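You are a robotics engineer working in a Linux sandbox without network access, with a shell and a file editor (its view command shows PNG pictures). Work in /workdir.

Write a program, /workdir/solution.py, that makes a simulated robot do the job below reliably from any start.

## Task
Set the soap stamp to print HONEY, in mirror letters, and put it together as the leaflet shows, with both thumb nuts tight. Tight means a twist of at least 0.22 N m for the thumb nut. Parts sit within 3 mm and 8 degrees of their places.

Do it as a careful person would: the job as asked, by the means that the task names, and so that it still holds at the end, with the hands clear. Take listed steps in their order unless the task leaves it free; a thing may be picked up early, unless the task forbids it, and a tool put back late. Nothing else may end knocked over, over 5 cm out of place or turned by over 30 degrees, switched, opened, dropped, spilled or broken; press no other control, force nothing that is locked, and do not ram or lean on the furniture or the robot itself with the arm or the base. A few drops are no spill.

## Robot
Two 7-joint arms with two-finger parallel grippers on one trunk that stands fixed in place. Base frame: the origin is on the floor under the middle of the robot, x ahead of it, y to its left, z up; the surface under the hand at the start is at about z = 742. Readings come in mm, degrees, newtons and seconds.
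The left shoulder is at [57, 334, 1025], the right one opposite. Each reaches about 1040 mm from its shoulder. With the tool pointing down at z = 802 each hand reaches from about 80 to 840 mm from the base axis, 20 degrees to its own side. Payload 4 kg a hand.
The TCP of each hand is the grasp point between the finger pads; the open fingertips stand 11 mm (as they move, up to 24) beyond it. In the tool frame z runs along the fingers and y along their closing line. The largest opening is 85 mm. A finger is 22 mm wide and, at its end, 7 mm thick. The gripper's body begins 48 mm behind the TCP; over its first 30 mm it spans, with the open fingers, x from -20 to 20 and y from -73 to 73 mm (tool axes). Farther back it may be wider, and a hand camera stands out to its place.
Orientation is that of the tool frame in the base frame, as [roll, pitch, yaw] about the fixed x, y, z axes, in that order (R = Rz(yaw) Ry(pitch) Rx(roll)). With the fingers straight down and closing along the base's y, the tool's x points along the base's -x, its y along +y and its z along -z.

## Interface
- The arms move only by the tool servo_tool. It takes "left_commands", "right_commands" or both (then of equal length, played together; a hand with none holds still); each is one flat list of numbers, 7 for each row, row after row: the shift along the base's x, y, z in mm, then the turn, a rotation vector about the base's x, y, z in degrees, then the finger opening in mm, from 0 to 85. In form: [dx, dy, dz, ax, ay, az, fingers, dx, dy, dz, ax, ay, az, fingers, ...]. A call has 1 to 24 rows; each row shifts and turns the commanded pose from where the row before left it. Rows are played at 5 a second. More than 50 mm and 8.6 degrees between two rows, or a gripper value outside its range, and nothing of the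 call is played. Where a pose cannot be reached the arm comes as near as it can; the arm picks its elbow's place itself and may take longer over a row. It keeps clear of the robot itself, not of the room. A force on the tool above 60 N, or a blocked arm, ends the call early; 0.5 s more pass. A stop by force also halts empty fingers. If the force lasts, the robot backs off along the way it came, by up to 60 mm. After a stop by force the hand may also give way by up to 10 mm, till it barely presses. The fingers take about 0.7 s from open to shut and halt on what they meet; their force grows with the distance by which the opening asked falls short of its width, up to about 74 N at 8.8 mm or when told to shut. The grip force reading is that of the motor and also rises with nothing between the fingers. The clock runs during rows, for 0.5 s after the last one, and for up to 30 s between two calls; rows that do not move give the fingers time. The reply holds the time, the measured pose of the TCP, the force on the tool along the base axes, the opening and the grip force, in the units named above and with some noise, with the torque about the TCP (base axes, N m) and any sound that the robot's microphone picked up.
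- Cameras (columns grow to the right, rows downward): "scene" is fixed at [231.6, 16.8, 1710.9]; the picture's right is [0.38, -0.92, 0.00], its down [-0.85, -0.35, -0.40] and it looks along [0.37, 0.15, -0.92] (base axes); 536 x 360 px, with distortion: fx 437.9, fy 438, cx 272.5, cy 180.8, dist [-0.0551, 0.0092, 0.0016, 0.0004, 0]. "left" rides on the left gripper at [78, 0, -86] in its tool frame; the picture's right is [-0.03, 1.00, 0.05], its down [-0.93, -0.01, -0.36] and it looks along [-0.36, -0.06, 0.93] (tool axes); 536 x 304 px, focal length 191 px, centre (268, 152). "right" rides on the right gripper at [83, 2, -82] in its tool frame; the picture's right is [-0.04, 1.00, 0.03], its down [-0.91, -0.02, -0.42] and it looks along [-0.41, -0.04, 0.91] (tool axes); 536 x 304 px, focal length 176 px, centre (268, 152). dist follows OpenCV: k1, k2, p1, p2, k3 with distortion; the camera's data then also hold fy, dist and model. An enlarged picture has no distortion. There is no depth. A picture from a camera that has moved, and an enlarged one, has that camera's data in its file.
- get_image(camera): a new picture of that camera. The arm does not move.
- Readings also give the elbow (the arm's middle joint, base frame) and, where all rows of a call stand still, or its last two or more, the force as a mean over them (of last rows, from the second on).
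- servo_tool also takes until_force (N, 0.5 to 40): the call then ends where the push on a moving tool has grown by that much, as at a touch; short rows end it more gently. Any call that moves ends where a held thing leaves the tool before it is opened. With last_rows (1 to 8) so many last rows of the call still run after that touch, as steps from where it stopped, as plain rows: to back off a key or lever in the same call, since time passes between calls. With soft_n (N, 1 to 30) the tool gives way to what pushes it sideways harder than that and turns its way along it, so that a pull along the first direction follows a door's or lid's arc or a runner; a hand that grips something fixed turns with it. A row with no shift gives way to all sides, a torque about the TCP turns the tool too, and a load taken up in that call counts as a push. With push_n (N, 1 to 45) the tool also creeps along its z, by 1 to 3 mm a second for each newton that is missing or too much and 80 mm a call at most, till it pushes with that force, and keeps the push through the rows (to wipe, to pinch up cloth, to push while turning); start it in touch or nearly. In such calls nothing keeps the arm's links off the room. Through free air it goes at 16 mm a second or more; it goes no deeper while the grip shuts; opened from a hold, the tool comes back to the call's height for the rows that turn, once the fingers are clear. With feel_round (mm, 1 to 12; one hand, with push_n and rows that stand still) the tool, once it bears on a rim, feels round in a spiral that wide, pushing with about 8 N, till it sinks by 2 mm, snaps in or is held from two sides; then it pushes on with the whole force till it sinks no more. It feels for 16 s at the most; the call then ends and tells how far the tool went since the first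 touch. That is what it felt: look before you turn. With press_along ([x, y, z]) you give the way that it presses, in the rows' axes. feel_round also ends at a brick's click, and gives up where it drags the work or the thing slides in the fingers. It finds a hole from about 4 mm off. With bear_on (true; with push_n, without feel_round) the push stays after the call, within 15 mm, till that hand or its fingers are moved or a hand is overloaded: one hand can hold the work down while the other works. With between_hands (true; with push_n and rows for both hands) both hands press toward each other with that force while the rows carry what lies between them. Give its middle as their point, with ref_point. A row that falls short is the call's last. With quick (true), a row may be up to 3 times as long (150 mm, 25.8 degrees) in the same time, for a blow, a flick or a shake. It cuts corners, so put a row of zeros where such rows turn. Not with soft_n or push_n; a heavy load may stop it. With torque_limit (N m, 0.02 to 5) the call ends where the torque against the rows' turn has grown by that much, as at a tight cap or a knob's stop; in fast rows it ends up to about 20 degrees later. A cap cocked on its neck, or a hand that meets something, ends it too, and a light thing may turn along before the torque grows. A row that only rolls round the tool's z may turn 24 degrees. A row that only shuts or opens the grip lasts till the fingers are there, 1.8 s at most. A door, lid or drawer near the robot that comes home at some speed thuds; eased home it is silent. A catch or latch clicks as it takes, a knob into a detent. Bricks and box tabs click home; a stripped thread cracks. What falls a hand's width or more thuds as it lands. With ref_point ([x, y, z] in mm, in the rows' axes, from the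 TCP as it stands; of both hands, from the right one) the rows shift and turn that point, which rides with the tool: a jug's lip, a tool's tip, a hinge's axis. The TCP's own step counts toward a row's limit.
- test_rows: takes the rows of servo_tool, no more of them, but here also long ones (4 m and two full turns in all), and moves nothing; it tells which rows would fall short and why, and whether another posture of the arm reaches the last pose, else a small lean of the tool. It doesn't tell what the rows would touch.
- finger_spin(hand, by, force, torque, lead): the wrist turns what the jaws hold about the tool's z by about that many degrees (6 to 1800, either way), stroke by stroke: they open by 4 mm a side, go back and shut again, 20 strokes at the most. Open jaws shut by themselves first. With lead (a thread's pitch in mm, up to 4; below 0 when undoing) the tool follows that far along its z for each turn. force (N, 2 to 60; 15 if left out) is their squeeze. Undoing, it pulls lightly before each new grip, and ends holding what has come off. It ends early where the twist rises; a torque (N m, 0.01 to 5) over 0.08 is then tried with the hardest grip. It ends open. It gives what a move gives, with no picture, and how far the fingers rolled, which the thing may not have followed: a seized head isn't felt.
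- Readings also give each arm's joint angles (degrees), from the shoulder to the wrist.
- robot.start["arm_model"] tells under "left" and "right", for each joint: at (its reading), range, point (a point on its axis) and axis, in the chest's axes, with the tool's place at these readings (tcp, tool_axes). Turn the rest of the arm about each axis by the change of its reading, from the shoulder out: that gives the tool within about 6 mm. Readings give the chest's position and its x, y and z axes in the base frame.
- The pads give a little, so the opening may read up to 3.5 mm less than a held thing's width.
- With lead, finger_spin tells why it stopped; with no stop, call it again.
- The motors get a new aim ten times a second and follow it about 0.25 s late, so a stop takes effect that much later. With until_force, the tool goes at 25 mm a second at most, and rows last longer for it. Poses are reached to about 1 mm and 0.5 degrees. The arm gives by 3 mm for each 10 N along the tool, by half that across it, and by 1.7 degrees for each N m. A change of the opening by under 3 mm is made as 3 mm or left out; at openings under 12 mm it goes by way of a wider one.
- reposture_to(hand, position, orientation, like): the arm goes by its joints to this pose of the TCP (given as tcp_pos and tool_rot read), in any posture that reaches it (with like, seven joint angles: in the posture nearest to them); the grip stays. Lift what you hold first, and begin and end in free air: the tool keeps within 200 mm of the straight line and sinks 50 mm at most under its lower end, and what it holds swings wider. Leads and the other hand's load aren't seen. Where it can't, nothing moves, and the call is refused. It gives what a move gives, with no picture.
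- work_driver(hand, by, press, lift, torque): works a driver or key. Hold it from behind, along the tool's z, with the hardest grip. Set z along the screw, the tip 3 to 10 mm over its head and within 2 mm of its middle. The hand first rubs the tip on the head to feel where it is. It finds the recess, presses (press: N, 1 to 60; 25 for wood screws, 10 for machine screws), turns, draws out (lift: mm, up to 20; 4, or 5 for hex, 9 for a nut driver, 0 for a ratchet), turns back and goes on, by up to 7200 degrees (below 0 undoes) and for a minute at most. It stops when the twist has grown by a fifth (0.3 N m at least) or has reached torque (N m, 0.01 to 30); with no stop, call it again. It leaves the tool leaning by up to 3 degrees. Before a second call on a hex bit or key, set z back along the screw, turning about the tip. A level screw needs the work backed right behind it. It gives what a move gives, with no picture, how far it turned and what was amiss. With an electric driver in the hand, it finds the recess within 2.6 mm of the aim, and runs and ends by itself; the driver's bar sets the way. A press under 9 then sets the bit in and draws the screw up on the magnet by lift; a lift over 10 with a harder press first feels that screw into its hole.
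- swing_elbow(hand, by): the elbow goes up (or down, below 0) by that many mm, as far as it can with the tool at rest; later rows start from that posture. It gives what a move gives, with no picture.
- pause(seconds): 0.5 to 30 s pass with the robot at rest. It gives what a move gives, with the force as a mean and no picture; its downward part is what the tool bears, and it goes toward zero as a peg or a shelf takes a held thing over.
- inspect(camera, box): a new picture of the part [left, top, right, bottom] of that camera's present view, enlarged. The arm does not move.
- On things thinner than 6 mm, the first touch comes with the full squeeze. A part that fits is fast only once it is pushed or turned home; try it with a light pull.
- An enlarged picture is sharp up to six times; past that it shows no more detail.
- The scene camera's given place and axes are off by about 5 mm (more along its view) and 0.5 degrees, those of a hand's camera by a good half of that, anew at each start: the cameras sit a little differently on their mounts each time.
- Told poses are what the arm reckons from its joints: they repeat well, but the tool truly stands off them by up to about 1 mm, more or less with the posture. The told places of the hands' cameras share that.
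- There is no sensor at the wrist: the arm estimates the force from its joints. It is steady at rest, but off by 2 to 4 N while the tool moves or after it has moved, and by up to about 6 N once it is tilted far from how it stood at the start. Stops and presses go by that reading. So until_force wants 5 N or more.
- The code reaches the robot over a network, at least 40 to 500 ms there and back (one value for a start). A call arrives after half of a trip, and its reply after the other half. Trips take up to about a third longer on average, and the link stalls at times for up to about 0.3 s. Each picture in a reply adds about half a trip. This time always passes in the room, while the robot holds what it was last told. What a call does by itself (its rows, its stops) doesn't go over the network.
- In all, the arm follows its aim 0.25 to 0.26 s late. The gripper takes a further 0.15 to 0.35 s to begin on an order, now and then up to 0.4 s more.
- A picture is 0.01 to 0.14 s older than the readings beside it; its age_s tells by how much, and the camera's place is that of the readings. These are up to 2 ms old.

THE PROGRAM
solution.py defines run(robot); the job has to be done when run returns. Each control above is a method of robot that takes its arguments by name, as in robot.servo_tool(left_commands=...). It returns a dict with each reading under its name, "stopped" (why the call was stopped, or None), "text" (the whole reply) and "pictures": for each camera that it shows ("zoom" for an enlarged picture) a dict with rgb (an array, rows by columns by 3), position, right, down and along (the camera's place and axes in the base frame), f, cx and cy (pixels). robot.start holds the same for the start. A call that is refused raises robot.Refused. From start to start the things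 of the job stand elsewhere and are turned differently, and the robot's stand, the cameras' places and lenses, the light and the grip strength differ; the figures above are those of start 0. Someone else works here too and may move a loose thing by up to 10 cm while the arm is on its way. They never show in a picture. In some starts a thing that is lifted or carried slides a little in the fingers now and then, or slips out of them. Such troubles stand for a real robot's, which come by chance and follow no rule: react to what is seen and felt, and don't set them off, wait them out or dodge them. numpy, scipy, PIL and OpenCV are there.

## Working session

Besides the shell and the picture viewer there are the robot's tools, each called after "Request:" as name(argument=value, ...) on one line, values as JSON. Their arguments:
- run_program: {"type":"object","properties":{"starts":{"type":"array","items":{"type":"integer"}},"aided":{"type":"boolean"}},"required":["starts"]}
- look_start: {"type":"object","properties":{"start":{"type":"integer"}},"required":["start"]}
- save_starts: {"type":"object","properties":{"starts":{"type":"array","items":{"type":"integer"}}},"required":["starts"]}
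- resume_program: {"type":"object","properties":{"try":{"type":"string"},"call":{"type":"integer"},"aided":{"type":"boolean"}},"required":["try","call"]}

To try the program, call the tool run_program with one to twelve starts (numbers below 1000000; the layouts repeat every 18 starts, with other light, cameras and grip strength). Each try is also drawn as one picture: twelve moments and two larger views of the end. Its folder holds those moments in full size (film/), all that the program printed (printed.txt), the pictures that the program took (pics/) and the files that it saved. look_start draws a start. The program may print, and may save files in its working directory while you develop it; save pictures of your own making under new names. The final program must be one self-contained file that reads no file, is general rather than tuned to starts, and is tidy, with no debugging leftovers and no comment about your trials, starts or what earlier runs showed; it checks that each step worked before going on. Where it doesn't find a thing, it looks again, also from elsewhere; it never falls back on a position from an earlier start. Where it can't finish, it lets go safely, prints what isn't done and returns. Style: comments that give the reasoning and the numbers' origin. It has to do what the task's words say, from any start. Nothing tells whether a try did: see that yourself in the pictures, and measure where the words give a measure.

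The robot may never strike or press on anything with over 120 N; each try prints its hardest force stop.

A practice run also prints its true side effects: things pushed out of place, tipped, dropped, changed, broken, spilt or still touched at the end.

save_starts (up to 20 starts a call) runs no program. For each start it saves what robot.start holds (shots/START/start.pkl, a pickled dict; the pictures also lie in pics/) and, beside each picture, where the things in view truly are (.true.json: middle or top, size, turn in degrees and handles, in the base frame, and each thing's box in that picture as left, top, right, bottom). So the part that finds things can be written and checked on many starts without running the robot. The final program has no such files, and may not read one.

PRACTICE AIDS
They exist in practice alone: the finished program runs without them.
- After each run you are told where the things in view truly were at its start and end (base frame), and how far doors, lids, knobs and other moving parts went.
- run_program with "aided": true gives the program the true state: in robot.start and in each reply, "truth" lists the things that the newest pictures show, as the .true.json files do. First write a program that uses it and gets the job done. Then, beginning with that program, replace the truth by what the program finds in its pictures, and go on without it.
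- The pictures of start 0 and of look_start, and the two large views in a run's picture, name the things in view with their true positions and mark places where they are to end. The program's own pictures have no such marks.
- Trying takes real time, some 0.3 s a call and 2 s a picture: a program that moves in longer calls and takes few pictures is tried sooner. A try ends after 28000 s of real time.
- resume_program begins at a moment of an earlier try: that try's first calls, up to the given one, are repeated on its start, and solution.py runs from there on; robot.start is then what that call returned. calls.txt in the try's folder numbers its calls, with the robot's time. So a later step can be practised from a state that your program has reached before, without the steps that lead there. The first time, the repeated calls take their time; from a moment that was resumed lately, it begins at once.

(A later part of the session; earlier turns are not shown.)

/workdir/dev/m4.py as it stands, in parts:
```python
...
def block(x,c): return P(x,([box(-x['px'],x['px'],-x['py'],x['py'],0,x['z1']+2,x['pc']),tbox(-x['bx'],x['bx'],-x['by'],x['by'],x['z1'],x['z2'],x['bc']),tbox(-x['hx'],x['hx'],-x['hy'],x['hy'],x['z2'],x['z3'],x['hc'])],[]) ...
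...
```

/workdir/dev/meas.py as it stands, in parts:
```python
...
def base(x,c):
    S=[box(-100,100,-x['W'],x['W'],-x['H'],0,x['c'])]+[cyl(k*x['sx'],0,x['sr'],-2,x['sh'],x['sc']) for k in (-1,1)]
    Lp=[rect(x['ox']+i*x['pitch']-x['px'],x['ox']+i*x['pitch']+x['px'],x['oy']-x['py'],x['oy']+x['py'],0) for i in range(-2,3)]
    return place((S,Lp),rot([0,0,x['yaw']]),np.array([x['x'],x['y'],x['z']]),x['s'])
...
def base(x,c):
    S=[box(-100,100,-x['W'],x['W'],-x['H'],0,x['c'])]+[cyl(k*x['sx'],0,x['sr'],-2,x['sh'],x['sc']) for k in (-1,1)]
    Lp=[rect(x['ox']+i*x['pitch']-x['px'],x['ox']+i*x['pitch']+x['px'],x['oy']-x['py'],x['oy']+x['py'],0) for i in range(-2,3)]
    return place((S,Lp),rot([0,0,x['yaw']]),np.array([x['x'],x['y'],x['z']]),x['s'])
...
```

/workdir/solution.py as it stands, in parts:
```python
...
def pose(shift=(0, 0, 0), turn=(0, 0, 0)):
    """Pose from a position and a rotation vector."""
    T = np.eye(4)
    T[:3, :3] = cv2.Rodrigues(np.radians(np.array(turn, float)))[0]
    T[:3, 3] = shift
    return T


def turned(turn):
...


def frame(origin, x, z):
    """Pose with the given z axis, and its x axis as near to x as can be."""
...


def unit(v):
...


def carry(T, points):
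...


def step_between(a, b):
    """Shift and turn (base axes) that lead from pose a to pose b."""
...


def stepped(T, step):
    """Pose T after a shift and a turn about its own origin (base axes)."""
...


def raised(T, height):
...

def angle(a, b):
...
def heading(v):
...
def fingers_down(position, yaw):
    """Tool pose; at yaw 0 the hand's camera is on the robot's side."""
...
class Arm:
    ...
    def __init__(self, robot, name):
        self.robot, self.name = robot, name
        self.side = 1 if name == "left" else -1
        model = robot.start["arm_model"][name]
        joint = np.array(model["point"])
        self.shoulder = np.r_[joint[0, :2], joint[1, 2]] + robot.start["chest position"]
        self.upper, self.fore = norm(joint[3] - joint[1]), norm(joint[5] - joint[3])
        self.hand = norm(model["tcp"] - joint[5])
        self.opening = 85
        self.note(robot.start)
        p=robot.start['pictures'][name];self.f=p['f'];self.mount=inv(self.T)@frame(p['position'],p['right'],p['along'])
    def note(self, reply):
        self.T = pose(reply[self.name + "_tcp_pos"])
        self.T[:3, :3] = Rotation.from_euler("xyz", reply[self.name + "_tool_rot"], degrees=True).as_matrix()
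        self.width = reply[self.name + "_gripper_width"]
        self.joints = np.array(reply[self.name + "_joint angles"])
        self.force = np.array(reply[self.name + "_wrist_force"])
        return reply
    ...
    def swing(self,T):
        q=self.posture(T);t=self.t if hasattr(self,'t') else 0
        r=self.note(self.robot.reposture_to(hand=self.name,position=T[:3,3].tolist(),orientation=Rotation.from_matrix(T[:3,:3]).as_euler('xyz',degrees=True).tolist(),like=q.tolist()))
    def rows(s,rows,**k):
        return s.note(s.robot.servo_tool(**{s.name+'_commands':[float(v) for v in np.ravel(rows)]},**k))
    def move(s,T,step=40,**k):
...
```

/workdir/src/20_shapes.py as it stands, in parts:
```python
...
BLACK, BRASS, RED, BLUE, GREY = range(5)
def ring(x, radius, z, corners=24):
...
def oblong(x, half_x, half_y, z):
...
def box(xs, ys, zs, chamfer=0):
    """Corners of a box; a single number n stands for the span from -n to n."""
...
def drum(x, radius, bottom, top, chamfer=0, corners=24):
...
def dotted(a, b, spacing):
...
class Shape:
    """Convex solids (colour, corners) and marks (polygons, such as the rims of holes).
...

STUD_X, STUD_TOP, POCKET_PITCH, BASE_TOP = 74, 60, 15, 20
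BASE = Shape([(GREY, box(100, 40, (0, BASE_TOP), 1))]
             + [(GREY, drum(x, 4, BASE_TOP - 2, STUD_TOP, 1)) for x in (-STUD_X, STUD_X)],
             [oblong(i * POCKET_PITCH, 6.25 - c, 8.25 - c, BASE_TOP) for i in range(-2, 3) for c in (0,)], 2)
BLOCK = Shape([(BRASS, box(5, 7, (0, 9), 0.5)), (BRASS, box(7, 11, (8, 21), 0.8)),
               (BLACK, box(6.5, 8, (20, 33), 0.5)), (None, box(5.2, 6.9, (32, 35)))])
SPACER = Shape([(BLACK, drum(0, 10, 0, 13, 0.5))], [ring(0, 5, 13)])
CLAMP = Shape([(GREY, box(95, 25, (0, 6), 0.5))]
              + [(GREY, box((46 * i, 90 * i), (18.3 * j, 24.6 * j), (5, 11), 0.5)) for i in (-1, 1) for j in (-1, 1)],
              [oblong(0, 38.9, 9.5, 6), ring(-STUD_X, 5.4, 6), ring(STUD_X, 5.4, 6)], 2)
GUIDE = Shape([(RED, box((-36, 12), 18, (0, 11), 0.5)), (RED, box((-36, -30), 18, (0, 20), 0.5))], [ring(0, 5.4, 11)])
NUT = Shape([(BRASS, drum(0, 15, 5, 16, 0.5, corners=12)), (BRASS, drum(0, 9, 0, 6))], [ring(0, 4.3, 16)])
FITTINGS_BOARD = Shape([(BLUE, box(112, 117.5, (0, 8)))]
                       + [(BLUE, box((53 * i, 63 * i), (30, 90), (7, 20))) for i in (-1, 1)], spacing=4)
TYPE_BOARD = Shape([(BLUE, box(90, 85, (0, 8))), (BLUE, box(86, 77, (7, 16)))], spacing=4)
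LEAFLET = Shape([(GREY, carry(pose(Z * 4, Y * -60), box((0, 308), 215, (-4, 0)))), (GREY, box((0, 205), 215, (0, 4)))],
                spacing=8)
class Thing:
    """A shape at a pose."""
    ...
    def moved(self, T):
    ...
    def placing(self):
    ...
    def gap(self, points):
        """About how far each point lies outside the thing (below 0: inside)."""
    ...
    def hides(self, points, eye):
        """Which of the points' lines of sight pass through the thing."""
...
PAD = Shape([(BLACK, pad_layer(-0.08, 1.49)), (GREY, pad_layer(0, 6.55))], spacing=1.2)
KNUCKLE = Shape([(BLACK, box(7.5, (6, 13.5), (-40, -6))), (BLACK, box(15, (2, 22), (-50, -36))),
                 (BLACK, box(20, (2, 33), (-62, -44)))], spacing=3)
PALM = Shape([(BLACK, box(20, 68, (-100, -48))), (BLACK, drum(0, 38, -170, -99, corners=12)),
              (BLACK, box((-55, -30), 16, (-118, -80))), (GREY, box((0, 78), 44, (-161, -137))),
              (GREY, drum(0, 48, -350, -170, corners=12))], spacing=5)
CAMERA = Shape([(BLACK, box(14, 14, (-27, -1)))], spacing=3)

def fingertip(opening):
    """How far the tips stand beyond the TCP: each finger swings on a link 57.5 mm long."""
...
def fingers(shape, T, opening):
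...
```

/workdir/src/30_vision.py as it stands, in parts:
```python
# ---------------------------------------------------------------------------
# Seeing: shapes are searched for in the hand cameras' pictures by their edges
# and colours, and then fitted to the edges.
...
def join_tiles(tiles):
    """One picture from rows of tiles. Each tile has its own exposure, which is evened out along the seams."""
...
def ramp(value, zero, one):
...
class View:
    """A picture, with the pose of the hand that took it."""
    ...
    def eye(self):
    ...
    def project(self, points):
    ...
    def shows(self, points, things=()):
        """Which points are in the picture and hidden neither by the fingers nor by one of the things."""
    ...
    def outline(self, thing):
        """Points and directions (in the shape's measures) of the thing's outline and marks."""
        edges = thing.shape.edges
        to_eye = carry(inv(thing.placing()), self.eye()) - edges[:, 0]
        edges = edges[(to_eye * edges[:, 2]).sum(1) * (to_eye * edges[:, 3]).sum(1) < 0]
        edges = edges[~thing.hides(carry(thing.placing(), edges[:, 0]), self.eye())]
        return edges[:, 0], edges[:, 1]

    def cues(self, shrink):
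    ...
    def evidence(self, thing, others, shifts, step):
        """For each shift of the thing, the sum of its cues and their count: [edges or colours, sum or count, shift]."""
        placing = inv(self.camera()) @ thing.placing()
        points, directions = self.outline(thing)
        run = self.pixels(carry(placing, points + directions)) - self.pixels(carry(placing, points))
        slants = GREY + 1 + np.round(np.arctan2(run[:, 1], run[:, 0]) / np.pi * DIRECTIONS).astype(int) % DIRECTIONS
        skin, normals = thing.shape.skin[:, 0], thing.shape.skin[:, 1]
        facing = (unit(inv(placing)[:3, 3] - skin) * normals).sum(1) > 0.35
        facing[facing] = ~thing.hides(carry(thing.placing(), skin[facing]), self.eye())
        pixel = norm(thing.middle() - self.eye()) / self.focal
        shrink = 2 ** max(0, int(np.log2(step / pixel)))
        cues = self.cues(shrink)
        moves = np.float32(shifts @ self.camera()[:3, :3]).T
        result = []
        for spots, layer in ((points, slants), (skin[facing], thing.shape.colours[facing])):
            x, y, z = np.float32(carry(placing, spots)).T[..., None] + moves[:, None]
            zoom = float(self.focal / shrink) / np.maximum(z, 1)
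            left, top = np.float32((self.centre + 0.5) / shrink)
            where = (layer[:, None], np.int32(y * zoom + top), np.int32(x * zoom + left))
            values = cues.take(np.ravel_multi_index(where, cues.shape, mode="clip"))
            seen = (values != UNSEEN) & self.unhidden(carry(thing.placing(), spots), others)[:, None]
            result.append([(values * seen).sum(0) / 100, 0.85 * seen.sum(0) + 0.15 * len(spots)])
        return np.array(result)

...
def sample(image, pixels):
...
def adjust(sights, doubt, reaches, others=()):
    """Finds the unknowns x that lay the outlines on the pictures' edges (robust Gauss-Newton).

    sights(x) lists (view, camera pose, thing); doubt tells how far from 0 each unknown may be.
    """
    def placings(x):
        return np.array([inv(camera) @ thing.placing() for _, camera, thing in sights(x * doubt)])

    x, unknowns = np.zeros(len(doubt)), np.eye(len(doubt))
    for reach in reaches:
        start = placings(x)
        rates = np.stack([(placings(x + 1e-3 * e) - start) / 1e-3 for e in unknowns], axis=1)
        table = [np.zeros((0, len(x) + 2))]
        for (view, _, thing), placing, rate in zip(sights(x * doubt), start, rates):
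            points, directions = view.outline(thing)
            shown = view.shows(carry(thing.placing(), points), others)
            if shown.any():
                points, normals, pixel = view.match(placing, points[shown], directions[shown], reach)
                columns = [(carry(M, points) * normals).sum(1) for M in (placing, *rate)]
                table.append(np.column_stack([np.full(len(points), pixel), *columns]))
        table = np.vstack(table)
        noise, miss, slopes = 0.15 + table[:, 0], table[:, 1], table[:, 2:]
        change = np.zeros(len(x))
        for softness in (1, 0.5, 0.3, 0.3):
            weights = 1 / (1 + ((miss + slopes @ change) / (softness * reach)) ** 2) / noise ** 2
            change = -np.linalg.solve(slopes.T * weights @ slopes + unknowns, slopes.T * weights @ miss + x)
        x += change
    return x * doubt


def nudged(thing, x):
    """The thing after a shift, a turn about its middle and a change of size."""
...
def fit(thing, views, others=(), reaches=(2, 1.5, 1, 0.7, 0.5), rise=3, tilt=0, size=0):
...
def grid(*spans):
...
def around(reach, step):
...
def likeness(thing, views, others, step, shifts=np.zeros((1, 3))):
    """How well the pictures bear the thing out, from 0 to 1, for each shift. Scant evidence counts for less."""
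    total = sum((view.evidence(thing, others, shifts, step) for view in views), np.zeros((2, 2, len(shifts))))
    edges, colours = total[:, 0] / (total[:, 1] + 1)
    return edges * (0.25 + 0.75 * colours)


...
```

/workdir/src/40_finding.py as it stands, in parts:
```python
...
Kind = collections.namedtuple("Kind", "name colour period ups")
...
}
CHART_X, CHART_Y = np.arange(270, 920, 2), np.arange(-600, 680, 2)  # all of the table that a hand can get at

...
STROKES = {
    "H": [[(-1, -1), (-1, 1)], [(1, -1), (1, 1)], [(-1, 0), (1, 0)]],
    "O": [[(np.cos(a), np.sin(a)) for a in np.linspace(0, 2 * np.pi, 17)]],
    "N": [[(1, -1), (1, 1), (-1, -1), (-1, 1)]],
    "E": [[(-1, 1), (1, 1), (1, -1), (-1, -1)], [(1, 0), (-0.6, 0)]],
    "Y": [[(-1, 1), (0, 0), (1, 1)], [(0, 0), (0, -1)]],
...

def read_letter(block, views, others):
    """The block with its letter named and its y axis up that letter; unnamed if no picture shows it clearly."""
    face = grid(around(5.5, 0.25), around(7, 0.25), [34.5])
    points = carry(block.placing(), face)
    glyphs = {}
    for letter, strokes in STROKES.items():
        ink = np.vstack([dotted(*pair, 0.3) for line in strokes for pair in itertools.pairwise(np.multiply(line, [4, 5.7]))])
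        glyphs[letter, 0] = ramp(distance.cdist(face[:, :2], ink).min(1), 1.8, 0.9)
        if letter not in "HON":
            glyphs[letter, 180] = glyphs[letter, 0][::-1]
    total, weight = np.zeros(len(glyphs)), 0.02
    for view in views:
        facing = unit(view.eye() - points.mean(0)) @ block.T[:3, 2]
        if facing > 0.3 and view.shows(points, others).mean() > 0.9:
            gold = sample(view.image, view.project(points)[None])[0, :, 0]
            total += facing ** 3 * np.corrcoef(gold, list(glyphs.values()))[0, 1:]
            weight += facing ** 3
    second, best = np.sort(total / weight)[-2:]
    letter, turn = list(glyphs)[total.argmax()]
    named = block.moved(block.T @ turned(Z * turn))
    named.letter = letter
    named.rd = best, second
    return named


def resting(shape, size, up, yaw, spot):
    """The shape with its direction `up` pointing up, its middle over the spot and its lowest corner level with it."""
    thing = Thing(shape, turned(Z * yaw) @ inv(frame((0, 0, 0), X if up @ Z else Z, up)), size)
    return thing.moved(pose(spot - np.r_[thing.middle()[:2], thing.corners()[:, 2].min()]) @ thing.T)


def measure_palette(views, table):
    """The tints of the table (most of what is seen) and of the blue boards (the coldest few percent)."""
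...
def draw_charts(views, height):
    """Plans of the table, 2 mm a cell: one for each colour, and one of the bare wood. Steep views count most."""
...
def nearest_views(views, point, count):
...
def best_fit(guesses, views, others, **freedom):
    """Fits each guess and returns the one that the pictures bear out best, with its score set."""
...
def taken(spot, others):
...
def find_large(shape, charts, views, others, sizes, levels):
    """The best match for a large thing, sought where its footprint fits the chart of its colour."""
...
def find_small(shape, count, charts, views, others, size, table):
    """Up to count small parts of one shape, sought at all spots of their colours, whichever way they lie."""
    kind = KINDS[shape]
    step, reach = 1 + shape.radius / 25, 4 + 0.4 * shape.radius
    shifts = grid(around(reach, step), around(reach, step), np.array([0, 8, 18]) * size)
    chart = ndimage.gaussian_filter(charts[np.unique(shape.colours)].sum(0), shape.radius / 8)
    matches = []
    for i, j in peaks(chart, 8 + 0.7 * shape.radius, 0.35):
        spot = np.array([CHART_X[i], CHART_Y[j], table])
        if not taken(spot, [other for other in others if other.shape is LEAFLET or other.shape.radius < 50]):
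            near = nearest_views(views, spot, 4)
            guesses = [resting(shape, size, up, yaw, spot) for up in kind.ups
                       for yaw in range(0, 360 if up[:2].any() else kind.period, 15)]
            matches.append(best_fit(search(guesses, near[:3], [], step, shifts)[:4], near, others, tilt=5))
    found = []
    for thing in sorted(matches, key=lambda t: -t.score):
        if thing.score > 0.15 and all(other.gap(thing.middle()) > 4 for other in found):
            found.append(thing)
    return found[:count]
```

```bash
cd /workdir && python - <<'E'
p='src/20_shapes.py';s=open(p).read()
a=s.index('STUD_X, STUD_TOP');b=s.index('BLOCK = ')
s=s[:a]+'''STUD_X, STUD_TOP, POCKET_PITCH, BASE_TOP = 74, 60, 15, 20
STUDS = [(GREY, drum(x, 4, BASE_TOP - 2, STUD_TOP, 1)) for x in (-STUD_X, STUD_X)]
POCKETS = [oblong(i * POCKET_PITCH, 6.25 - c, 8.25 - c, BASE_TOP - c) for i in range(-2, 3) for c in (0, 1)]
BASE = Shape([(GREY, box(100, 40, (0, BASE_TOP), 1))] + STUDS, POCKETS, 2)
BASE_DETAILS = Shape(STUDS, POCKETS, 1.2)  # truer to fit than the base's outline, whose chamfer is hard to see
'''+s[b:]
s=s.replace("[ring(0, 5, 13)]","[ring(0, 5, z) for z in (0, 13)]")
s=s.replace("[oblong(0, 38.9, 9.5, 6), ring(-STUD_X, 5.4, 6), ring(STUD_X, 5.4, 6)], 2)","[mark for z in (0, 6) for mark in (oblong(0, 38.9, 9.5, z), ring(-STUD_X, 5, z), ring(STUD_X, 5, z))], 2)")
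s=s.replace(" [ring(0, 5.4, 11)])","\n              [ring(0, 5, z) for z in (0, 11)])")
s=s.replace(" [ring(0, 4.3, 16)])","\n            [ring(0, 4.3, z) for z in (0, 16)])")
s=s.replace('''(GREY, drum(0, 48, -350, -170, corners=12))], spacing=5)
CAMERA = Shape([(BLACK, box(14, 14, (-27, -1)))], spacing=3)''','''(BLACK, box((58, 102), 20, (-116, -77), 6)), (GREY, drum(0, 48, -350, -170, corners=12))], spacing=6)''')
open(p,'w').write(s)

p='src/30_vision.py';s=open(p).read()
s=s.replace('''        return edges[:, 0], edges[:, 1]
''','''        return edges[:, 0], edges[:, 1], unit(edges[:, 2] + edges[:, 3])
''')
s=s.replace("points, directions = self.outline(thing)","points, directions, outward = self.outline(thing)")
s=s.replace("points, directions = view.outline(thing)","points, directions, _ = view.outline(thing)")
s=s.replace('''        pixel = norm(thing.middle()''','''        halo = (points + 1.7 * step * outward)[::3]
        halo = halo[~thing.hides(3 * carry(thing.placing(), halo) - 2 * self.eye(), self.eye())]
        pixel = norm(thing.middle()''')
s=s.replace("in ((points, slants), (skin[facing], thing.shape.colours[facing])):","in ((points, slants), (skin[facing], thing.shape.colours[facing]), (halo, thing.shape.colours[:1])):")
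s=s.replace('''np.zeros((2, 2, len(shifts))))
    edges, colours =''','''np.zeros((3, 2, len(shifts))))
    edges, inside, outside =''').replace("edges * (0.25 + 0.75 * colours)","edges * (0.25 + 0.75 * inside) * (1 - 0.7 * outside)")
open(p,'w').write(s)

p='src/40_finding.py';s=open(p).read()
a=s.index('Kind = ');b=s.index('CHART_X, CHART_Y = ')
s=s[:a]+'''Kind = collections.namedtuple("Kind", "name period ups")
KINDS = {
    CLAMP: Kind("window clamp", 180, [Z]),
    BLOCK: Kind("letter block", 180, [Z, X, Y, -Z]),
    SPACER: Kind("spacer", 15, [Z, X]),
    GUIDE: Kind("bar guide", 360, [Z, Y, -Y, X, -Z - 0.2 * X]),
    NUT: Kind("thumb nut", 30, [Z, -Z, X + 0.268 * Y, Z + 0.7 * X]),
}
'''+s[b:]
a=s.index('def read_letter');b=s.index('def resting')
s=s[:a]+'''@functools.cache
def glyph(letter, turn):
    """The letter's picture at 4 pixels a mm: centre lines 8 x 11.4 mm, strokes 2.6 mm wide."""
    ink = [dotted(*pair, 0.3) for line in STROKES[letter] for pair in itertools.pairwise(np.multiply(line, [4, 5.7]))]
    xs, ys = around(5.5, 0.25), around(7, 0.25)
    apart = distance.cdist(grid(xs, ys), np.vstack(ink)).min(1).reshape(len(xs), len(ys))
    return np.float32(np.rot90(ramp(apart, 1.7, 0.9), turn // 90))


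def read_letter(block, views, others):
    """The block with its letter named and its y axis up that letter; unchanged if no picture shows it clearly."""
    xs, ys = around(6.75, 0.25), around(8.25, 0.25)
    points = carry(block.placing(), grid(xs, ys, [34.7]))
    choices = [(letter, turn) for letter in STROKES for turn in ((0,) if letter in "HON" else (0, 180))]
    total, weight = np.zeros(len(choices)), 0.01
    for view in views:
        facing = unit(view.eye() - points.mean(0)) @ block.T[:3, 2]
        if facing > 0.3 and view.shows(points, others).mean() > 0.9:
            face = sample(view.image, view.project(points).reshape(len(xs), len(ys), 2))[..., 0]
            total += [facing ** 3 * cv2.matchTemplate(face, glyph(*c), cv2.TM_CCOEFF_NORMED).max() for c in choices]
            weight += facing ** 3
    second, best = np.sort(total / weight)[-2:]
    if best < 0.65 or best - second < 0.12:  # H and N, the most alike, score about 0.2 apart
        return block
    letter, turn = choices[total.argmax()]
    named = block.moved(block.T @ turned(Z * turn))
    named.letter = letter
    return named


'''+s[b:]
s=s.replace('''    shifts = grid(around(reach, step), around(reach, step), np.array([0, 8, 18]) * size)
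''','')
s=s.replace('''            near = nearest_views(views, spot, 4)
''','''            near = nearest_views(views, spot, 4)
            below = max([8] + [o.corners()[:, 2].max() - table for o in others if o.shape is not LEAFLET
                               and o.gap(spot + 10 * Z) < 20])
            shifts = grid(around(reach, step), around(reach, step), np.arange(0, below + 4, 8 * size))
''')
open(p,'w').write(s)
E
cat > src/50_arm.py <<'E'
# ---------------------------------------------------------------------------
# One arm, with its gripper and camera
# ---------------------------------------------------------------------------

PICTURE = np.array([536, 304])


class Setback(Exception):
    """Something is not as expected; the table has to be looked over again."""


class Arm:
    LIMITS = np.array([165, 120, 165, 140, 165, 113, 163])  # the joints' ranges, less some room for corrections
    SWIVELS = (15, -10, 40)  # how far the elbow may lean outward, best first

    def __init__(self, robot, name):
        self.robot, self.name = robot, name
        self.side = 1 if name == "left" else -1
        model = robot.start["arm_model"][name]
        joint = np.array(model["point"])
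        self.shoulder = np.r_[joint[0, :2], joint[1, 2]] + robot.start["chest position"]
        self.links = norm(np.diff([*joint[1::2], model["tcp"]], axis=0), axis=1)
        self.note(robot.start)
        picture = robot.start["pictures"][name]
        self.focal = picture["f"]
        self.mount = inv(self.T) @ frame(picture["position"], picture["right"], picture["along"])
        self.palette = (0.3, 0.1, -0.4)  # light wood and blue, until they are measured
        self.opening = 85
        self.held = None  # the part in the fingers, posed in the tool's frame

    def note(self, reply):
        self.T = pose(reply[self.name + "_tcp_pos"])
        self.T[:3, :3] = Rotation.from_euler("xyz", reply[self.name + "_tool_rot"], degrees=True).as_matrix()
        self.width = reply[self.name + "_gripper_width"]
        self.joints = np.array(reply[self.name + "_joint angles"])
        self.force = np.array(reply[self.name + "_wrist_force"])
        return reply

    def call(self, control, **arguments):
        reply = self.note(getattr(self.robot, control)(**arguments))
        if self.held and self.width < self.opening + 1:
            lost, self.held = self.held, None
            raise Setback(f"the {KINDS[lost.shape].name} is no longer in the fingers")
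        return reply

    def forward(self, joints):
        """The tool's pose for these joint angles. The right arm is the left one's mirror image."""
        T = mirror = np.diag([1, self.side, 1, 1])
        for axis, turn, link in zip((-Z, Y, Z, Y, Z, Y, Z), joints, (0, 0, *self.links[:2], 0, 0, self.links[2])):
            T = T @ turned(axis * turn) @ pose(Z * link)
        return pose(self.shoulder) @ T @ turned(Z * 180) @ mirror

    def solve(self, poses, swivel):
        """Joint angles for an array of tool poses, and how many degrees they keep from the nearest limit."""
        def axes(z):
            return np.stack([np.cross(hinge, unit(z)), hinge, unit(z)], -1)

        def euler(R):
            return [np.arctan2(R[..., 1, 2], R[..., 0, 2]), np.arccos(np.clip(R[..., 2, 2], -1, 1)),
                    np.arctan2(R[..., 2, 1], -R[..., 2, 0])]

        upper, fore, hand = self.links
        mirror = np.diag([1, self.side, 1])
        tool = mirror @ poses[..., :3, :3] @ mirror * [-1, -1, 1]
        wrist = (poses[..., :3, 3] - self.shoulder) @ mirror - hand * tool[..., 2]
        span = norm(wrist, axis=-1, keepdims=True)
        along = (span ** 2 + upper ** 2 - fore ** 2) / (2 * span)
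        outward = unit(np.cross(Z, wrist))
        lean = np.cross(unit(wrist), outward) * np.cos(np.radians(swivel)) + outward * np.sin(np.radians(swivel))
        elbow = unit(wrist) * along + lean * np.sqrt(np.maximum(upper ** 2 - along ** 2, 1))
        hinge = unit(np.cross(elbow, wrist))
        bend = np.arccos((unit(elbow) * unit(wrist - elbow)).sum(-1))
        angles = [*euler(axes(elbow)), bend, *euler(axes(wrist - elbow).swapaxes(-1, -2) @ tool)]
        joints = np.degrees(np.stack(angles, -1)) * [-1, 1, 1, 1, 1, 1, 1]
        # The elbow is to stay a little bent, and the wrist clear of the trunk and of the shoulder's axis.
        spare = [(self.LIMITS - abs(joints)).min(-1), joints[..., 3] - 14, (wrist[..., 0] - 240) / 3,
                 (norm(wrist[..., :2], axis=-1) - 360) / 3]
        return joints, np.min(spare, axis=0)

    def posture(self, poses, rise=0):
        """The best joint angles for poses from which the tool is to go straight up (or down) by rise."""
        options = [(*self.solve(poses, swivel), self.solve(raised(poses, rise), swivel)[1]) for swivel in self.SWIVELS]
        joints = np.array([option[0] for option in options])
        spare = np.array([np.minimum(np.minimum(*option[1:]), 15) for option in options])
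        return np.choose(spare.argmax(0)[..., None], joints), spare.max(0)

    def swing(self, T, joints):
        turn = Rotation.from_matrix(T[:3, :3]).as_euler("xyz", degrees=True)
        reply = self.call("reposture_to", hand=self.name, position=T[:3, 3].tolist(), orientation=turn.tolist(),
                          like=joints.tolist())
        if norm(step_between(self.T, T)) > 15:
            raise Setback(f"the {self.name} arm did not arrive ({reply['stopped']})")

    def play(self, steps, **options):
        rows = [float(value) for step in steps for value in (*step, self.opening)]
        return self.call("servo_tool", **{self.name + "_commands": rows}, **options)

    def move(self, T, pace=30, **options):
        """Goes straight to T, by up to pace mm a row."""
        step = step_between(self.T, T)
        count = int(np.clip(np.ceil(max(norm(step[:3]) / pace, norm(step[3:]) / 6)), 1, 24))
        return self.play([step / count] * count, **options)

    def grip(self, opening):
        self.opening = float(opening)
        self.play([np.zeros(6)] * 2)

    def rest(self):
        self.call("pause", seconds=0.5)

    def picture(self, corner, columns, rows):
        """A view pieced together from tiles that are enlarged four times."""
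        tile = PICTURE // 4
        tiles = [[self.robot.inspect(camera=self.name, box=(corner + tile * [[i, j], [i + 1, j + 1]]).ravel().tolist())
                  ["pictures"]["zoom"] for i in range(columns)] for j in range(rows)]
        first = tiles[0][0]
        return View(self, join_tiles([[t["rgb"] for t in row] for row in tiles]), first["f"], (first["cx"], first["cy"]))

    def look(self, points, margin=0):
        """A view that takes in the points and so many mm round them."""
        self.rest()
        rays = carry(inv(self.T @ self.mount), points)
        scale = self.focal / np.maximum(rays[:, 2:], 10)
        low = np.clip(((rays[:, :2] - margin) * scale).min(0) + PICTURE / 2, 0, PICTURE)
        high = np.clip(((rays[:, :2] + margin) * scale).max(0) + PICTURE / 2, 0, PICTURE)
        count = np.maximum(1, np.ceil((high - low) / (PICTURE // 4))).astype(int)
        size = count * PICTURE // 4
        return self.picture(np.clip((low + high - size) / 2, 0, PICTURE - size).astype(int), *count)

    def find_own_camera(self):
        """Corrects the camera's told place, which is some mm off, by the finger pads; returns the views taken."""
        views = []
        for opening in (85, 50, 20):
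            self.grip(opening)
            views.append(self.look(np.vstack([pad.corners() for pad in fingers(PAD, self.T, opening)])))
            views[-1].hand = []
        self.grip(85)
        shifts = grid(around(8, 1), around(8, 1), around(14, 2))
        edges = sum(view.evidence(pad, [], shifts @ camera[:3, :3].T, 0.7)[0, 0]
                    for view, camera, pad in pad_sights(views, np.zeros(6)))
        self.mount = self.mount @ pose(-shifts[edges.argmax()])
        x = adjust(lambda x: pad_sights(views, x), np.array([1, 1, 2, 0.2, 0.2, 0.2]), (1, 0.7, 0.5, 0.3))
        self.mount = self.mount @ pose(x[:3], x[3:])
        return views


def pad_sights(views, x):
    return [(v, v.camera() @ pose(x[:3], x[3:]), pad) for v in views for pad in fingers(PAD, v.tool, v.opening)]


E
cat > src/60_planning.py <<'E'
# ---------------------------------------------------------------------------
# Choosing the hand and the grip, and any stops on the table that are needed
# to stand a part up, to take it another way or to pass it to the other hand
# ---------------------------------------------------------------------------

PLAY = 8  # the fingers open this much wider than a part, to take it and to let it go
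LIFT = 90  # a part is carried this far over where it lay, which clears the studs

# across: the closing line; spot: what the fingers aim at; depths: how far their tips go past it, best first;
# tilts: about the closing line; offsets: of the fingers along their width; cost: how poor a hold it is.
Hold = collections.namedtuple("Hold", "across width spot depths tilts offsets cost")
ANY_TILT, SLIGHT_TILT = range(-180, 180, 15), (0, -7, 7, -15, 15, -30, 30)
HOLDS = {
    # A finger is wider than a block: set 4.7 mm aside, it stays 2 mm clear of the next block in the row.
    BLOCK: [Hold(Y, 16, (0, 0, 27), (4.8, 3, 1), SLIGHT_TILT, (0, -4.7, 4.7), 0),
            Hold(Y, 22, (0, 0, 16), (3, -1, -3), ANY_TILT, (0,), 0),
            Hold(X, 14, (0, 0, 16), (3, -1), ANY_TILT, (0,), 0.3),
            Hold(Z, 35, (0, 0, 17.5), (3, -1), range(-180, 180, 30), (0,), 2)],
    SPACER: [Hold(Y, 20, (0, 0, 6.5), (3.5, 1, -2.5), ANY_TILT, (0,), 0)],
    CLAMP: [Hold(Y, 50, (0, 0, 3), (6, 1.5), SLIGHT_TILT, (0, -25, 25), 0)],
    GUIDE: [Hold(Y, 36, (-13, 0, 6), (3, 0, -1.5), ANY_TILT, (0,), 0),
            Hold(X, 48, (-12, 0, 6), (3, -1), ANY_TILT, (0,), 1),
            Hold(Z, 11, (-12, 0, 5.5), (3,), ANY_TILT, (0,), 1)],
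    NUT: [Hold(Y - 0.268 * X, 29, (0, 0, 10.5), (2.5, 0), ANY_TILT, (0,), 0)],
}
Grasp = collections.namedtuple("Grasp", "T width cost")  # T: the tool's pose in the part's frame
Transfer = collections.namedtuple("Transfer", "arm part grasp target final")


@functools.cache
def hand_points(opening):
    """Points on the hand, in the tool's frame, and the room that each is to keep."""
    parts = [(pad, 0.4) for pad in fingers(PAD, pose(), opening)] + [(k, 1.5) for k in fingers(KNUCKLE, pose(), opening)]
    clouds = [(carry(part.T, np.r_[part.shape.skin[:, 0], part.shape.edges[::2, 0]]), room)
              for part, room in parts + [(Thing(PALM, pose()), 4)]]
    return np.vstack([points for points, _ in clouds]), np.concatenate([np.full(len(p), room) for p, room in clouds])


def clearance(T, openings, things, table=-np.inf):
    """The room (up to 10 mm) that the hand at T has to spare from the things and the table."""
    least = 10
    for opening in openings:
        points, room = hand_points(round(opening, 1))
        points = carry(T, points)
        least = min(least, (points[:, 2] - room).min() - table - 0.8)
        for thing in things:
            corners = thing.corners()
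            near = ((points > corners.min(0) - 14) & (points < corners.max(0) + 14)).all(1)
            if near.any():
                least = min(least, (thing.gap(points[near]) - room[near]).min())
    return least


@functools.cache
def grasps_of(shape, size):
    grasps = []
    for hold in HOLDS[shape]:
        down = -X if hold.across @ Z else -Z
        straight = frame(np.multiply(hold.spot, size), np.cross(hold.across, down), down)
        width = hold.width * size
        for tilt, flip, offset, depth in itertools.product(hold.tilts, (0, 180), hold.offsets, hold.depths):
            T = straight @ turned(Y * tilt) @ turned(Z * flip) @ pose([offset, 0, depth * size - fingertip(width)])
            if clearance(T, [width + 2], [Thing(shape, pose(), size)]) > 0.3:
                cost = hold.cost + 0.2 * (hold.depths[0] - depth) + 0.03 * abs(offset)
                grasps.append(Grasp(T, width, cost))
    return grasps


def alike(thing):
    """The thing at all poses in which it is the same."""
    period = 360 if thing.letter in tuple("EYKL") else KINDS[thing.shape].period
    return [thing.moved(thing.T @ turned(Z * turn)) for turn in range(0, 360, period)]


def set_aside(part, spot, ups):
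    """The part in all ways that it could be put down at the spot."""
    return [resting(part.shape, part.size, up, yaw, spot) for up in ups for yaw in range(0, 360, 30)]


def plan_transfer(arms, part, goals, obstacles, spot, upright=False):
    """The first of the cheapest series of transfers that brings the part to one of the goals.

    spot is free table for stops on the way; upright demands a vertical tool at the goal.
    """
    grasps = grasps_of(part.shape, part.size)
    starts = alike(part)
    ups = {BLOCK: [Z, X, -X, Y, -Y], SPACER: [Z], CLAMP: [Z], GUIDE: [Z, Y, -Y, X], NUT: [Z, X + 0.268 * Y]}[part.shape]
    places = starts + goals + set_aside(part, spot, ups)
    ends = len(starts) + len(goals)
    tools = np.array([place.T for place in places])[:, None] @ np.array([grasp.T for grasp in grasps])
    tilt = np.degrees(np.arccos(np.clip(-tools[..., 2, 2], -1, 1)))
    allowed = (tilt < 62) & (abs(tools[..., 2, 1]) < 0.55)
    if upright:
        allowed[len(starts):ends] &= tilt[len(starts):ends] < 2

    # cost[place, arm, grasp]. Obstacles take long to check, so that is done only for what is about to be chosen.
    cost = np.full((len(places), len(arms), len(grasps)), np.inf)
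    for a, arm in enumerate(arms):
        spare = arm.posture(tools[allowed], LIFT)[1]
        far = norm(tools[allowed][:, :2, 3] - arm.shoulder[:2], axis=1)
        cost[:, a][allowed] = np.where(spare > 0, (15 - spare) / 10 + ramp(far, 550, 800) + tilt[allowed] / 40, np.inf)
    cost += [grasp.cost for grasp in grasps]
    checked = set()
    while True:
        still_to_go = np.full(len(places), np.inf)
        still_to_go[len(starts):ends] = 0
        for _ in range(4):
            onward = (cost + still_to_go[:, None, None])[len(starts):]
            totals = cost + onward.min(0) + 6  # a transfer more weighs as much as several awkward grips
            still_to_go = np.minimum(still_to_go, totals.min((1, 2)))
        here, series = still_to_go[:len(starts)].argmin(), []
        if still_to_go[here] == np.inf:
            raise Setback(f"no hand can take the {KINDS[part.shape].name} to its place")
        while still_to_go[here] > 0:
            a, g = np.unravel_index(totals[here].argmin(), cost.shape[1:])
            there = len(starts) + onward[:, a, g].argmin()
            series.append((here, there, a, g))
            here = there
        unchecked = {(place, g) for *pair, _, g in series for place in pair} - checked
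        if not unchecked:
            here, there, a, g = series[0]
            return Transfer(arms[a], places[here], grasps[g], places[there], there < ends)
        for place, g in unchecked:
            room = clearance(tools[place, g], [grasps[g].width - 2, grasps[g].width + PLAY], obstacles, spot[2])
            cost[place, :, g] += ramp(room, 3, 0) if room > 0 else np.inf
        checked |= unchecked


E
cat > src/70_bench.py <<'E'
# ---------------------------------------------------------------------------
# What is known of the table, and moving safely over it
# ---------------------------------------------------------------------------

# Where each camera looks from, for the left arm (x, y); together they show every spot from three sides or more.
STATIONS = {"left": [(500, 540), (700, 500), (710, 300), (690, 110), (500, 160), (520, 360)],
            "right": [(500, -500), (700, -440), (700, -240), (650, -50), (500, -100), (520, -300)]}
STOCK = {GUIDE: 2, NUT: 2, SPACER: 2, BLOCK: 7}  # the easiest to recognise come first


class Bench:
    def __init__(self, robot):
        self.arms = [Arm(robot, "left"), Arm(robot, "right")]
        self.table = 742  # as the task tells it, good to 1 cm; measured under the base before anything is touched
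        self.base, self.wood = None, None
        self.fixtures, self.loose = [], []
        self.mounted = []  # the parts in their seats, posed in the base's frame

    def stamp(self):
        return [self.base] + [part.moved(self.base.T @ part.T) for part in self.mounted] if self.base else []

    def things(self, but=None):
        return [thing for thing in self.stamp() + self.fixtures + self.loose if thing is not but]

    def way_is_clear(self, arm, joints):
        """Whether the hand and its load keep off everything while the joints go evenly to these angles."""
        things = self.things()
        for between in np.linspace(arm.joints, joints, 25)[1:-1]:
            T = arm.forward(between)
            load = carry(T @ arm.held.placing(), arm.held.shape.skin[:, 0]) if arm.held else T[None, :3, 3]
            room = [clearance(T, [arm.opening], things, self.table), *(thing.gap(load).min() for thing in things)]
            if min(room) < 10:
                return False
        return True

    def travel(self, arm, T, rise=0):
        """Takes the tool to T in free air, from where it can then go straight up or down by rise."""
        for other in self.arms:
            if other is not arm and self.base:
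                self.park(other)
        self.fly(arm, T, rise)

    def fly(self, arm, T, rise=0):
        joints = arm.posture(T, rise)[0]
        if not self.way_is_clear(arm, joints):
            middle = (arm.joints + joints) / 2
            drawn_in = np.r_[middle[0], 15, middle[2], 95, 0, 70, middle[6]]  # the tool upright, high and near
            arm.swing(arm.forward(drawn_in), drawn_in)
        arm.swing(T, joints)

    def park(self, arm):
        T = fingers_down([460, arm.side * 520, self.table + 270], arm.side * -90)
        if norm(step_between(arm.T, T)) > 20:
            self.fly(arm, T)

    def photograph(self, arm, shift):
        views = []
        for x, y in np.add(STATIONS[arm.name], shift):
            # The camera rides 80 mm outward of the TCP. Far out, the tool leans to spare the arm's reach.
            T = fingers_down([x, y - 80 * arm.side, self.table + 230], arm.side * -90)
            self.fly(arm, stepped(T, np.array([20, 0, 0, 0, -15, 0]) * (x > 600)))
            arm.rest()
            views.append(arm.picture(np.array([67, 0]), 3, 3))
        self.park(arm)
        return views

    def survey(self, shift=(0, 0)):
        """Looks over the whole table with both hands' cameras and finds everything anew."""
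        for arm in self.arms:
            self.park(arm)
            arm.grip(85)
        pad_views = [] if self.base else [arm.find_own_camera() for arm in self.arms]
        views = []
        for arm in self.arms:
            own = self.photograph(arm, shift)
            arm.palette = measure_palette(own, self.table)
            views += own
        self.take_stock(views, pad_views)

    def take_stock(self, views, pad_views):
        charts, self.wood = draw_charts(views, self.table + 16)

        def find(shape, sizes, levels=(0,)):
            return find_large(shape, charts, views, self.things(), sizes, self.table + np.array(levels))

        self.fixtures, self.loose = [], []
        if not self.base:
            self.calibrate(find(BASE, 1 + around(0.08, 0.04), around(12, 6)), views, pad_views)
        else:
            self.base = best_fit([self.base], views, self.stamp()[1:], rise=0.1)
        size = self.base.size
        self.fixtures.append(find(LEAFLET, 1 + around(0.125, 0.025)))
        if not any(part.shape is CLAMP for part in self.mounted):
            self.loose.append(find(CLAMP, [size], np.array([0, 8, 20]) * size))
        self.fixtures.append(find(TYPE_BOARD, [size]))
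        board = find(FITTINGS_BOARD, 0.95 + around(0.12, 0.03))
        self.fixtures.append(board.moved(board.T @ turned(Z * 180 * (board.T[0, 1] < 0))))
        for shape, count in STOCK.items():
            count -= sum(part.shape is shape for part in self.mounted)
            if count:
                self.loose += find_small(shape, count, charts, views, self.things(), size, self.table)
        self.loose = [read_letter(t, views, self.things(t)) if t.shape is BLOCK else t for t in self.loose]

    def calibrate(self, base, views, pad_views):
        """Finds the base's pose and size together with the cameras' mounts, so that all views of it agree."""
        def sights(x):
            result = []
            for arm, own, change in zip(self.arms, pad_views, x[7:].reshape(2, 6)):
                result += pad_sights(own, change)
                result += [(v, v.camera() @ pose(change[:3], change[3:]), nudged(Thing(shape, base.T, base.size), x))
                           for v in views if v.arm is arm for shape in (BASE, BASE_DETAILS)]
            return result

        x = adjust(sights, np.array([3, 3, 3, 0, 0, 2, 0.02] + [2, 2, 2, 0.4, 0.4, 0.4] * 2), (1.5, 1, 0.7, 0.5))
        for arm, change in zip(self.arms, x[7:].reshape(2, 6)):
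            arm.mount = arm.mount @ pose(change[:3], change[3:])
        details = fit(nudged(Thing(BASE_DETAILS, base.T, base.size), x), views, reaches=(0.7, 0.5, 0.5), size=0.01)
        self.base = Thing(BASE, details.T, details.size)
        self.table = self.base.T[2, 3]

    def free_spot(self, part):
        """Bare table with room for a leaning hand round it, where both arms reach well."""
        cells = grid(CHART_X, CHART_Y)
        room = 2 * ndimage.distance_transform_edt(np.pad(self.wood, 1))[1:-1, 1:-1].ravel()
        for thing in self.loose + [self.base]:
            if thing is not part:
                room = np.minimum(room, norm(cells - thing.middle()[:2], axis=1) - thing.shape.radius)
        return np.r_[cells[np.argmax(np.minimum(room, 65) - 0.1 * norm(cells - [450, 0], axis=1))], self.table]


E
cat > dev/hooks.py <<'E'


# ---- development hooks (never in the final program)
import pickle as _pk, time as _tm, traceback as _tb
np.set_printoptions(precision=2,suppress=True,linewidth=200)
class _Rec:
    def __init__(s,robot):
        s.r=robot;s.start=robot.start;s.Refused=robot.Refused;s.log=[];s.t=0;s.n=0;s.truth=robot.start.get('truth')
    def __getattr__(s,name):
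        def f(**k):
            try: r=getattr(s.r,name)(**k)
            except s.Refused as e: s.log.append((name,k,str(e)));_say('REFUSED',name,k,e);raise
            s.n+=1;s.t=r.get('t',s.t);s.last=r
            s.log.append((name,k,dict(r,pictures={c:dict(p,rgb=cv2.imencode('.png',p['rgb'])[1]) for c,p in r.get('pictures',{}).items()})))
            if r.get('stopped') or name=='finger_spin' or 'push_n' in k: _say('  reply',name,{a:b for a,b in k.items() if 'commands' not in a},r.get('stopped'),'|',r['text'][:260].split('\nt:')[0])
            return r
        return f
_LOGF=open('log.txt','w')
def _say(*a): print('[%d %.0f]'%(_R.n,_R.t),*a,file=_LOGF,flush=True)
def _nm(t): return {BASE:'base',BASE_DETAILS:'details',LEAFLET:'leaflet',TYPE_BOARD:'tboard',FITTINGS_BOARD:'fboard'}.get(t.shape) or (t.letter or KINDS[t.shape].name.split()[-1])
def _ds(t): return '%s %s y%.1f t%.1f s%.2f'%(_nm(t),t.middle().round(1),heading(t.T[:,0]),angle(t.T[:3,2],Z),t.score)
def _wrap(owner,name,after=None,before=None):
    g=globals();f=g[name] if owner is None else getattr(owner,name)
    def w(*a,**k):
        if before: before(*a,**k)
        r=f(*a,**k)
        if after: after(r,*a,**k)
        return r
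    if owner is None: g[name]=w
    else: setattr(owner,name,w)
_wrap(Bench,'take_stock',lambda r,b,*a:_say('STOCK table %.1f size %.3f\n   '%(b.table,b.base.size),'\n    '.join(_ds(t) for t in [b.base]+b.fixtures+b.loose)))
_wrap(None,'plan_transfer',lambda r,*a,**k:_say('PLAN',r.arm.name,_ds(r.part),'->',_ds(r.target),'w%.1f'%r.grasp.width,'tilt %.0f/%.0f'%tuple(angle((t.T@r.grasp.T)[:3,2],-Z) for t in (r.part,r.target)),'tip',carry(r.grasp.T,Z*fingertip(r.grasp.width)).round(1),'final' if r.final else ''))
_print=print
def print(*a,**k):
    _print(*a,**k)
    if 'file' not in k: _say('PRINT',*a)
_run=run
def run(robot):
    global _R
    _R=_Rec(robot);t0=_tm.time()
    try: _run(_R)
    finally:
        _say('END real %.0f cpu %.0f'%(_tm.time()-t0,_tm.process_time()))
        if not getattr(robot,'offline',None) is True: _pk.dump((dict(robot.start,pictures={c:dict(p,rgb=None) for c,p in robot.start['pictures'].items()}),_R.log),open('rec.pkl','wb'))
E
cat > dev/x_survey.py <<'E'
def run(robot):
    Bench(robot).survey()
E
cat src/*.py dev/x_survey.py dev/hooks.py > solution.py; time python solution.py; rm -f log.txt
```

```text
real	0m1.132s
user	0m1.269s
sys	0m0.048s
```

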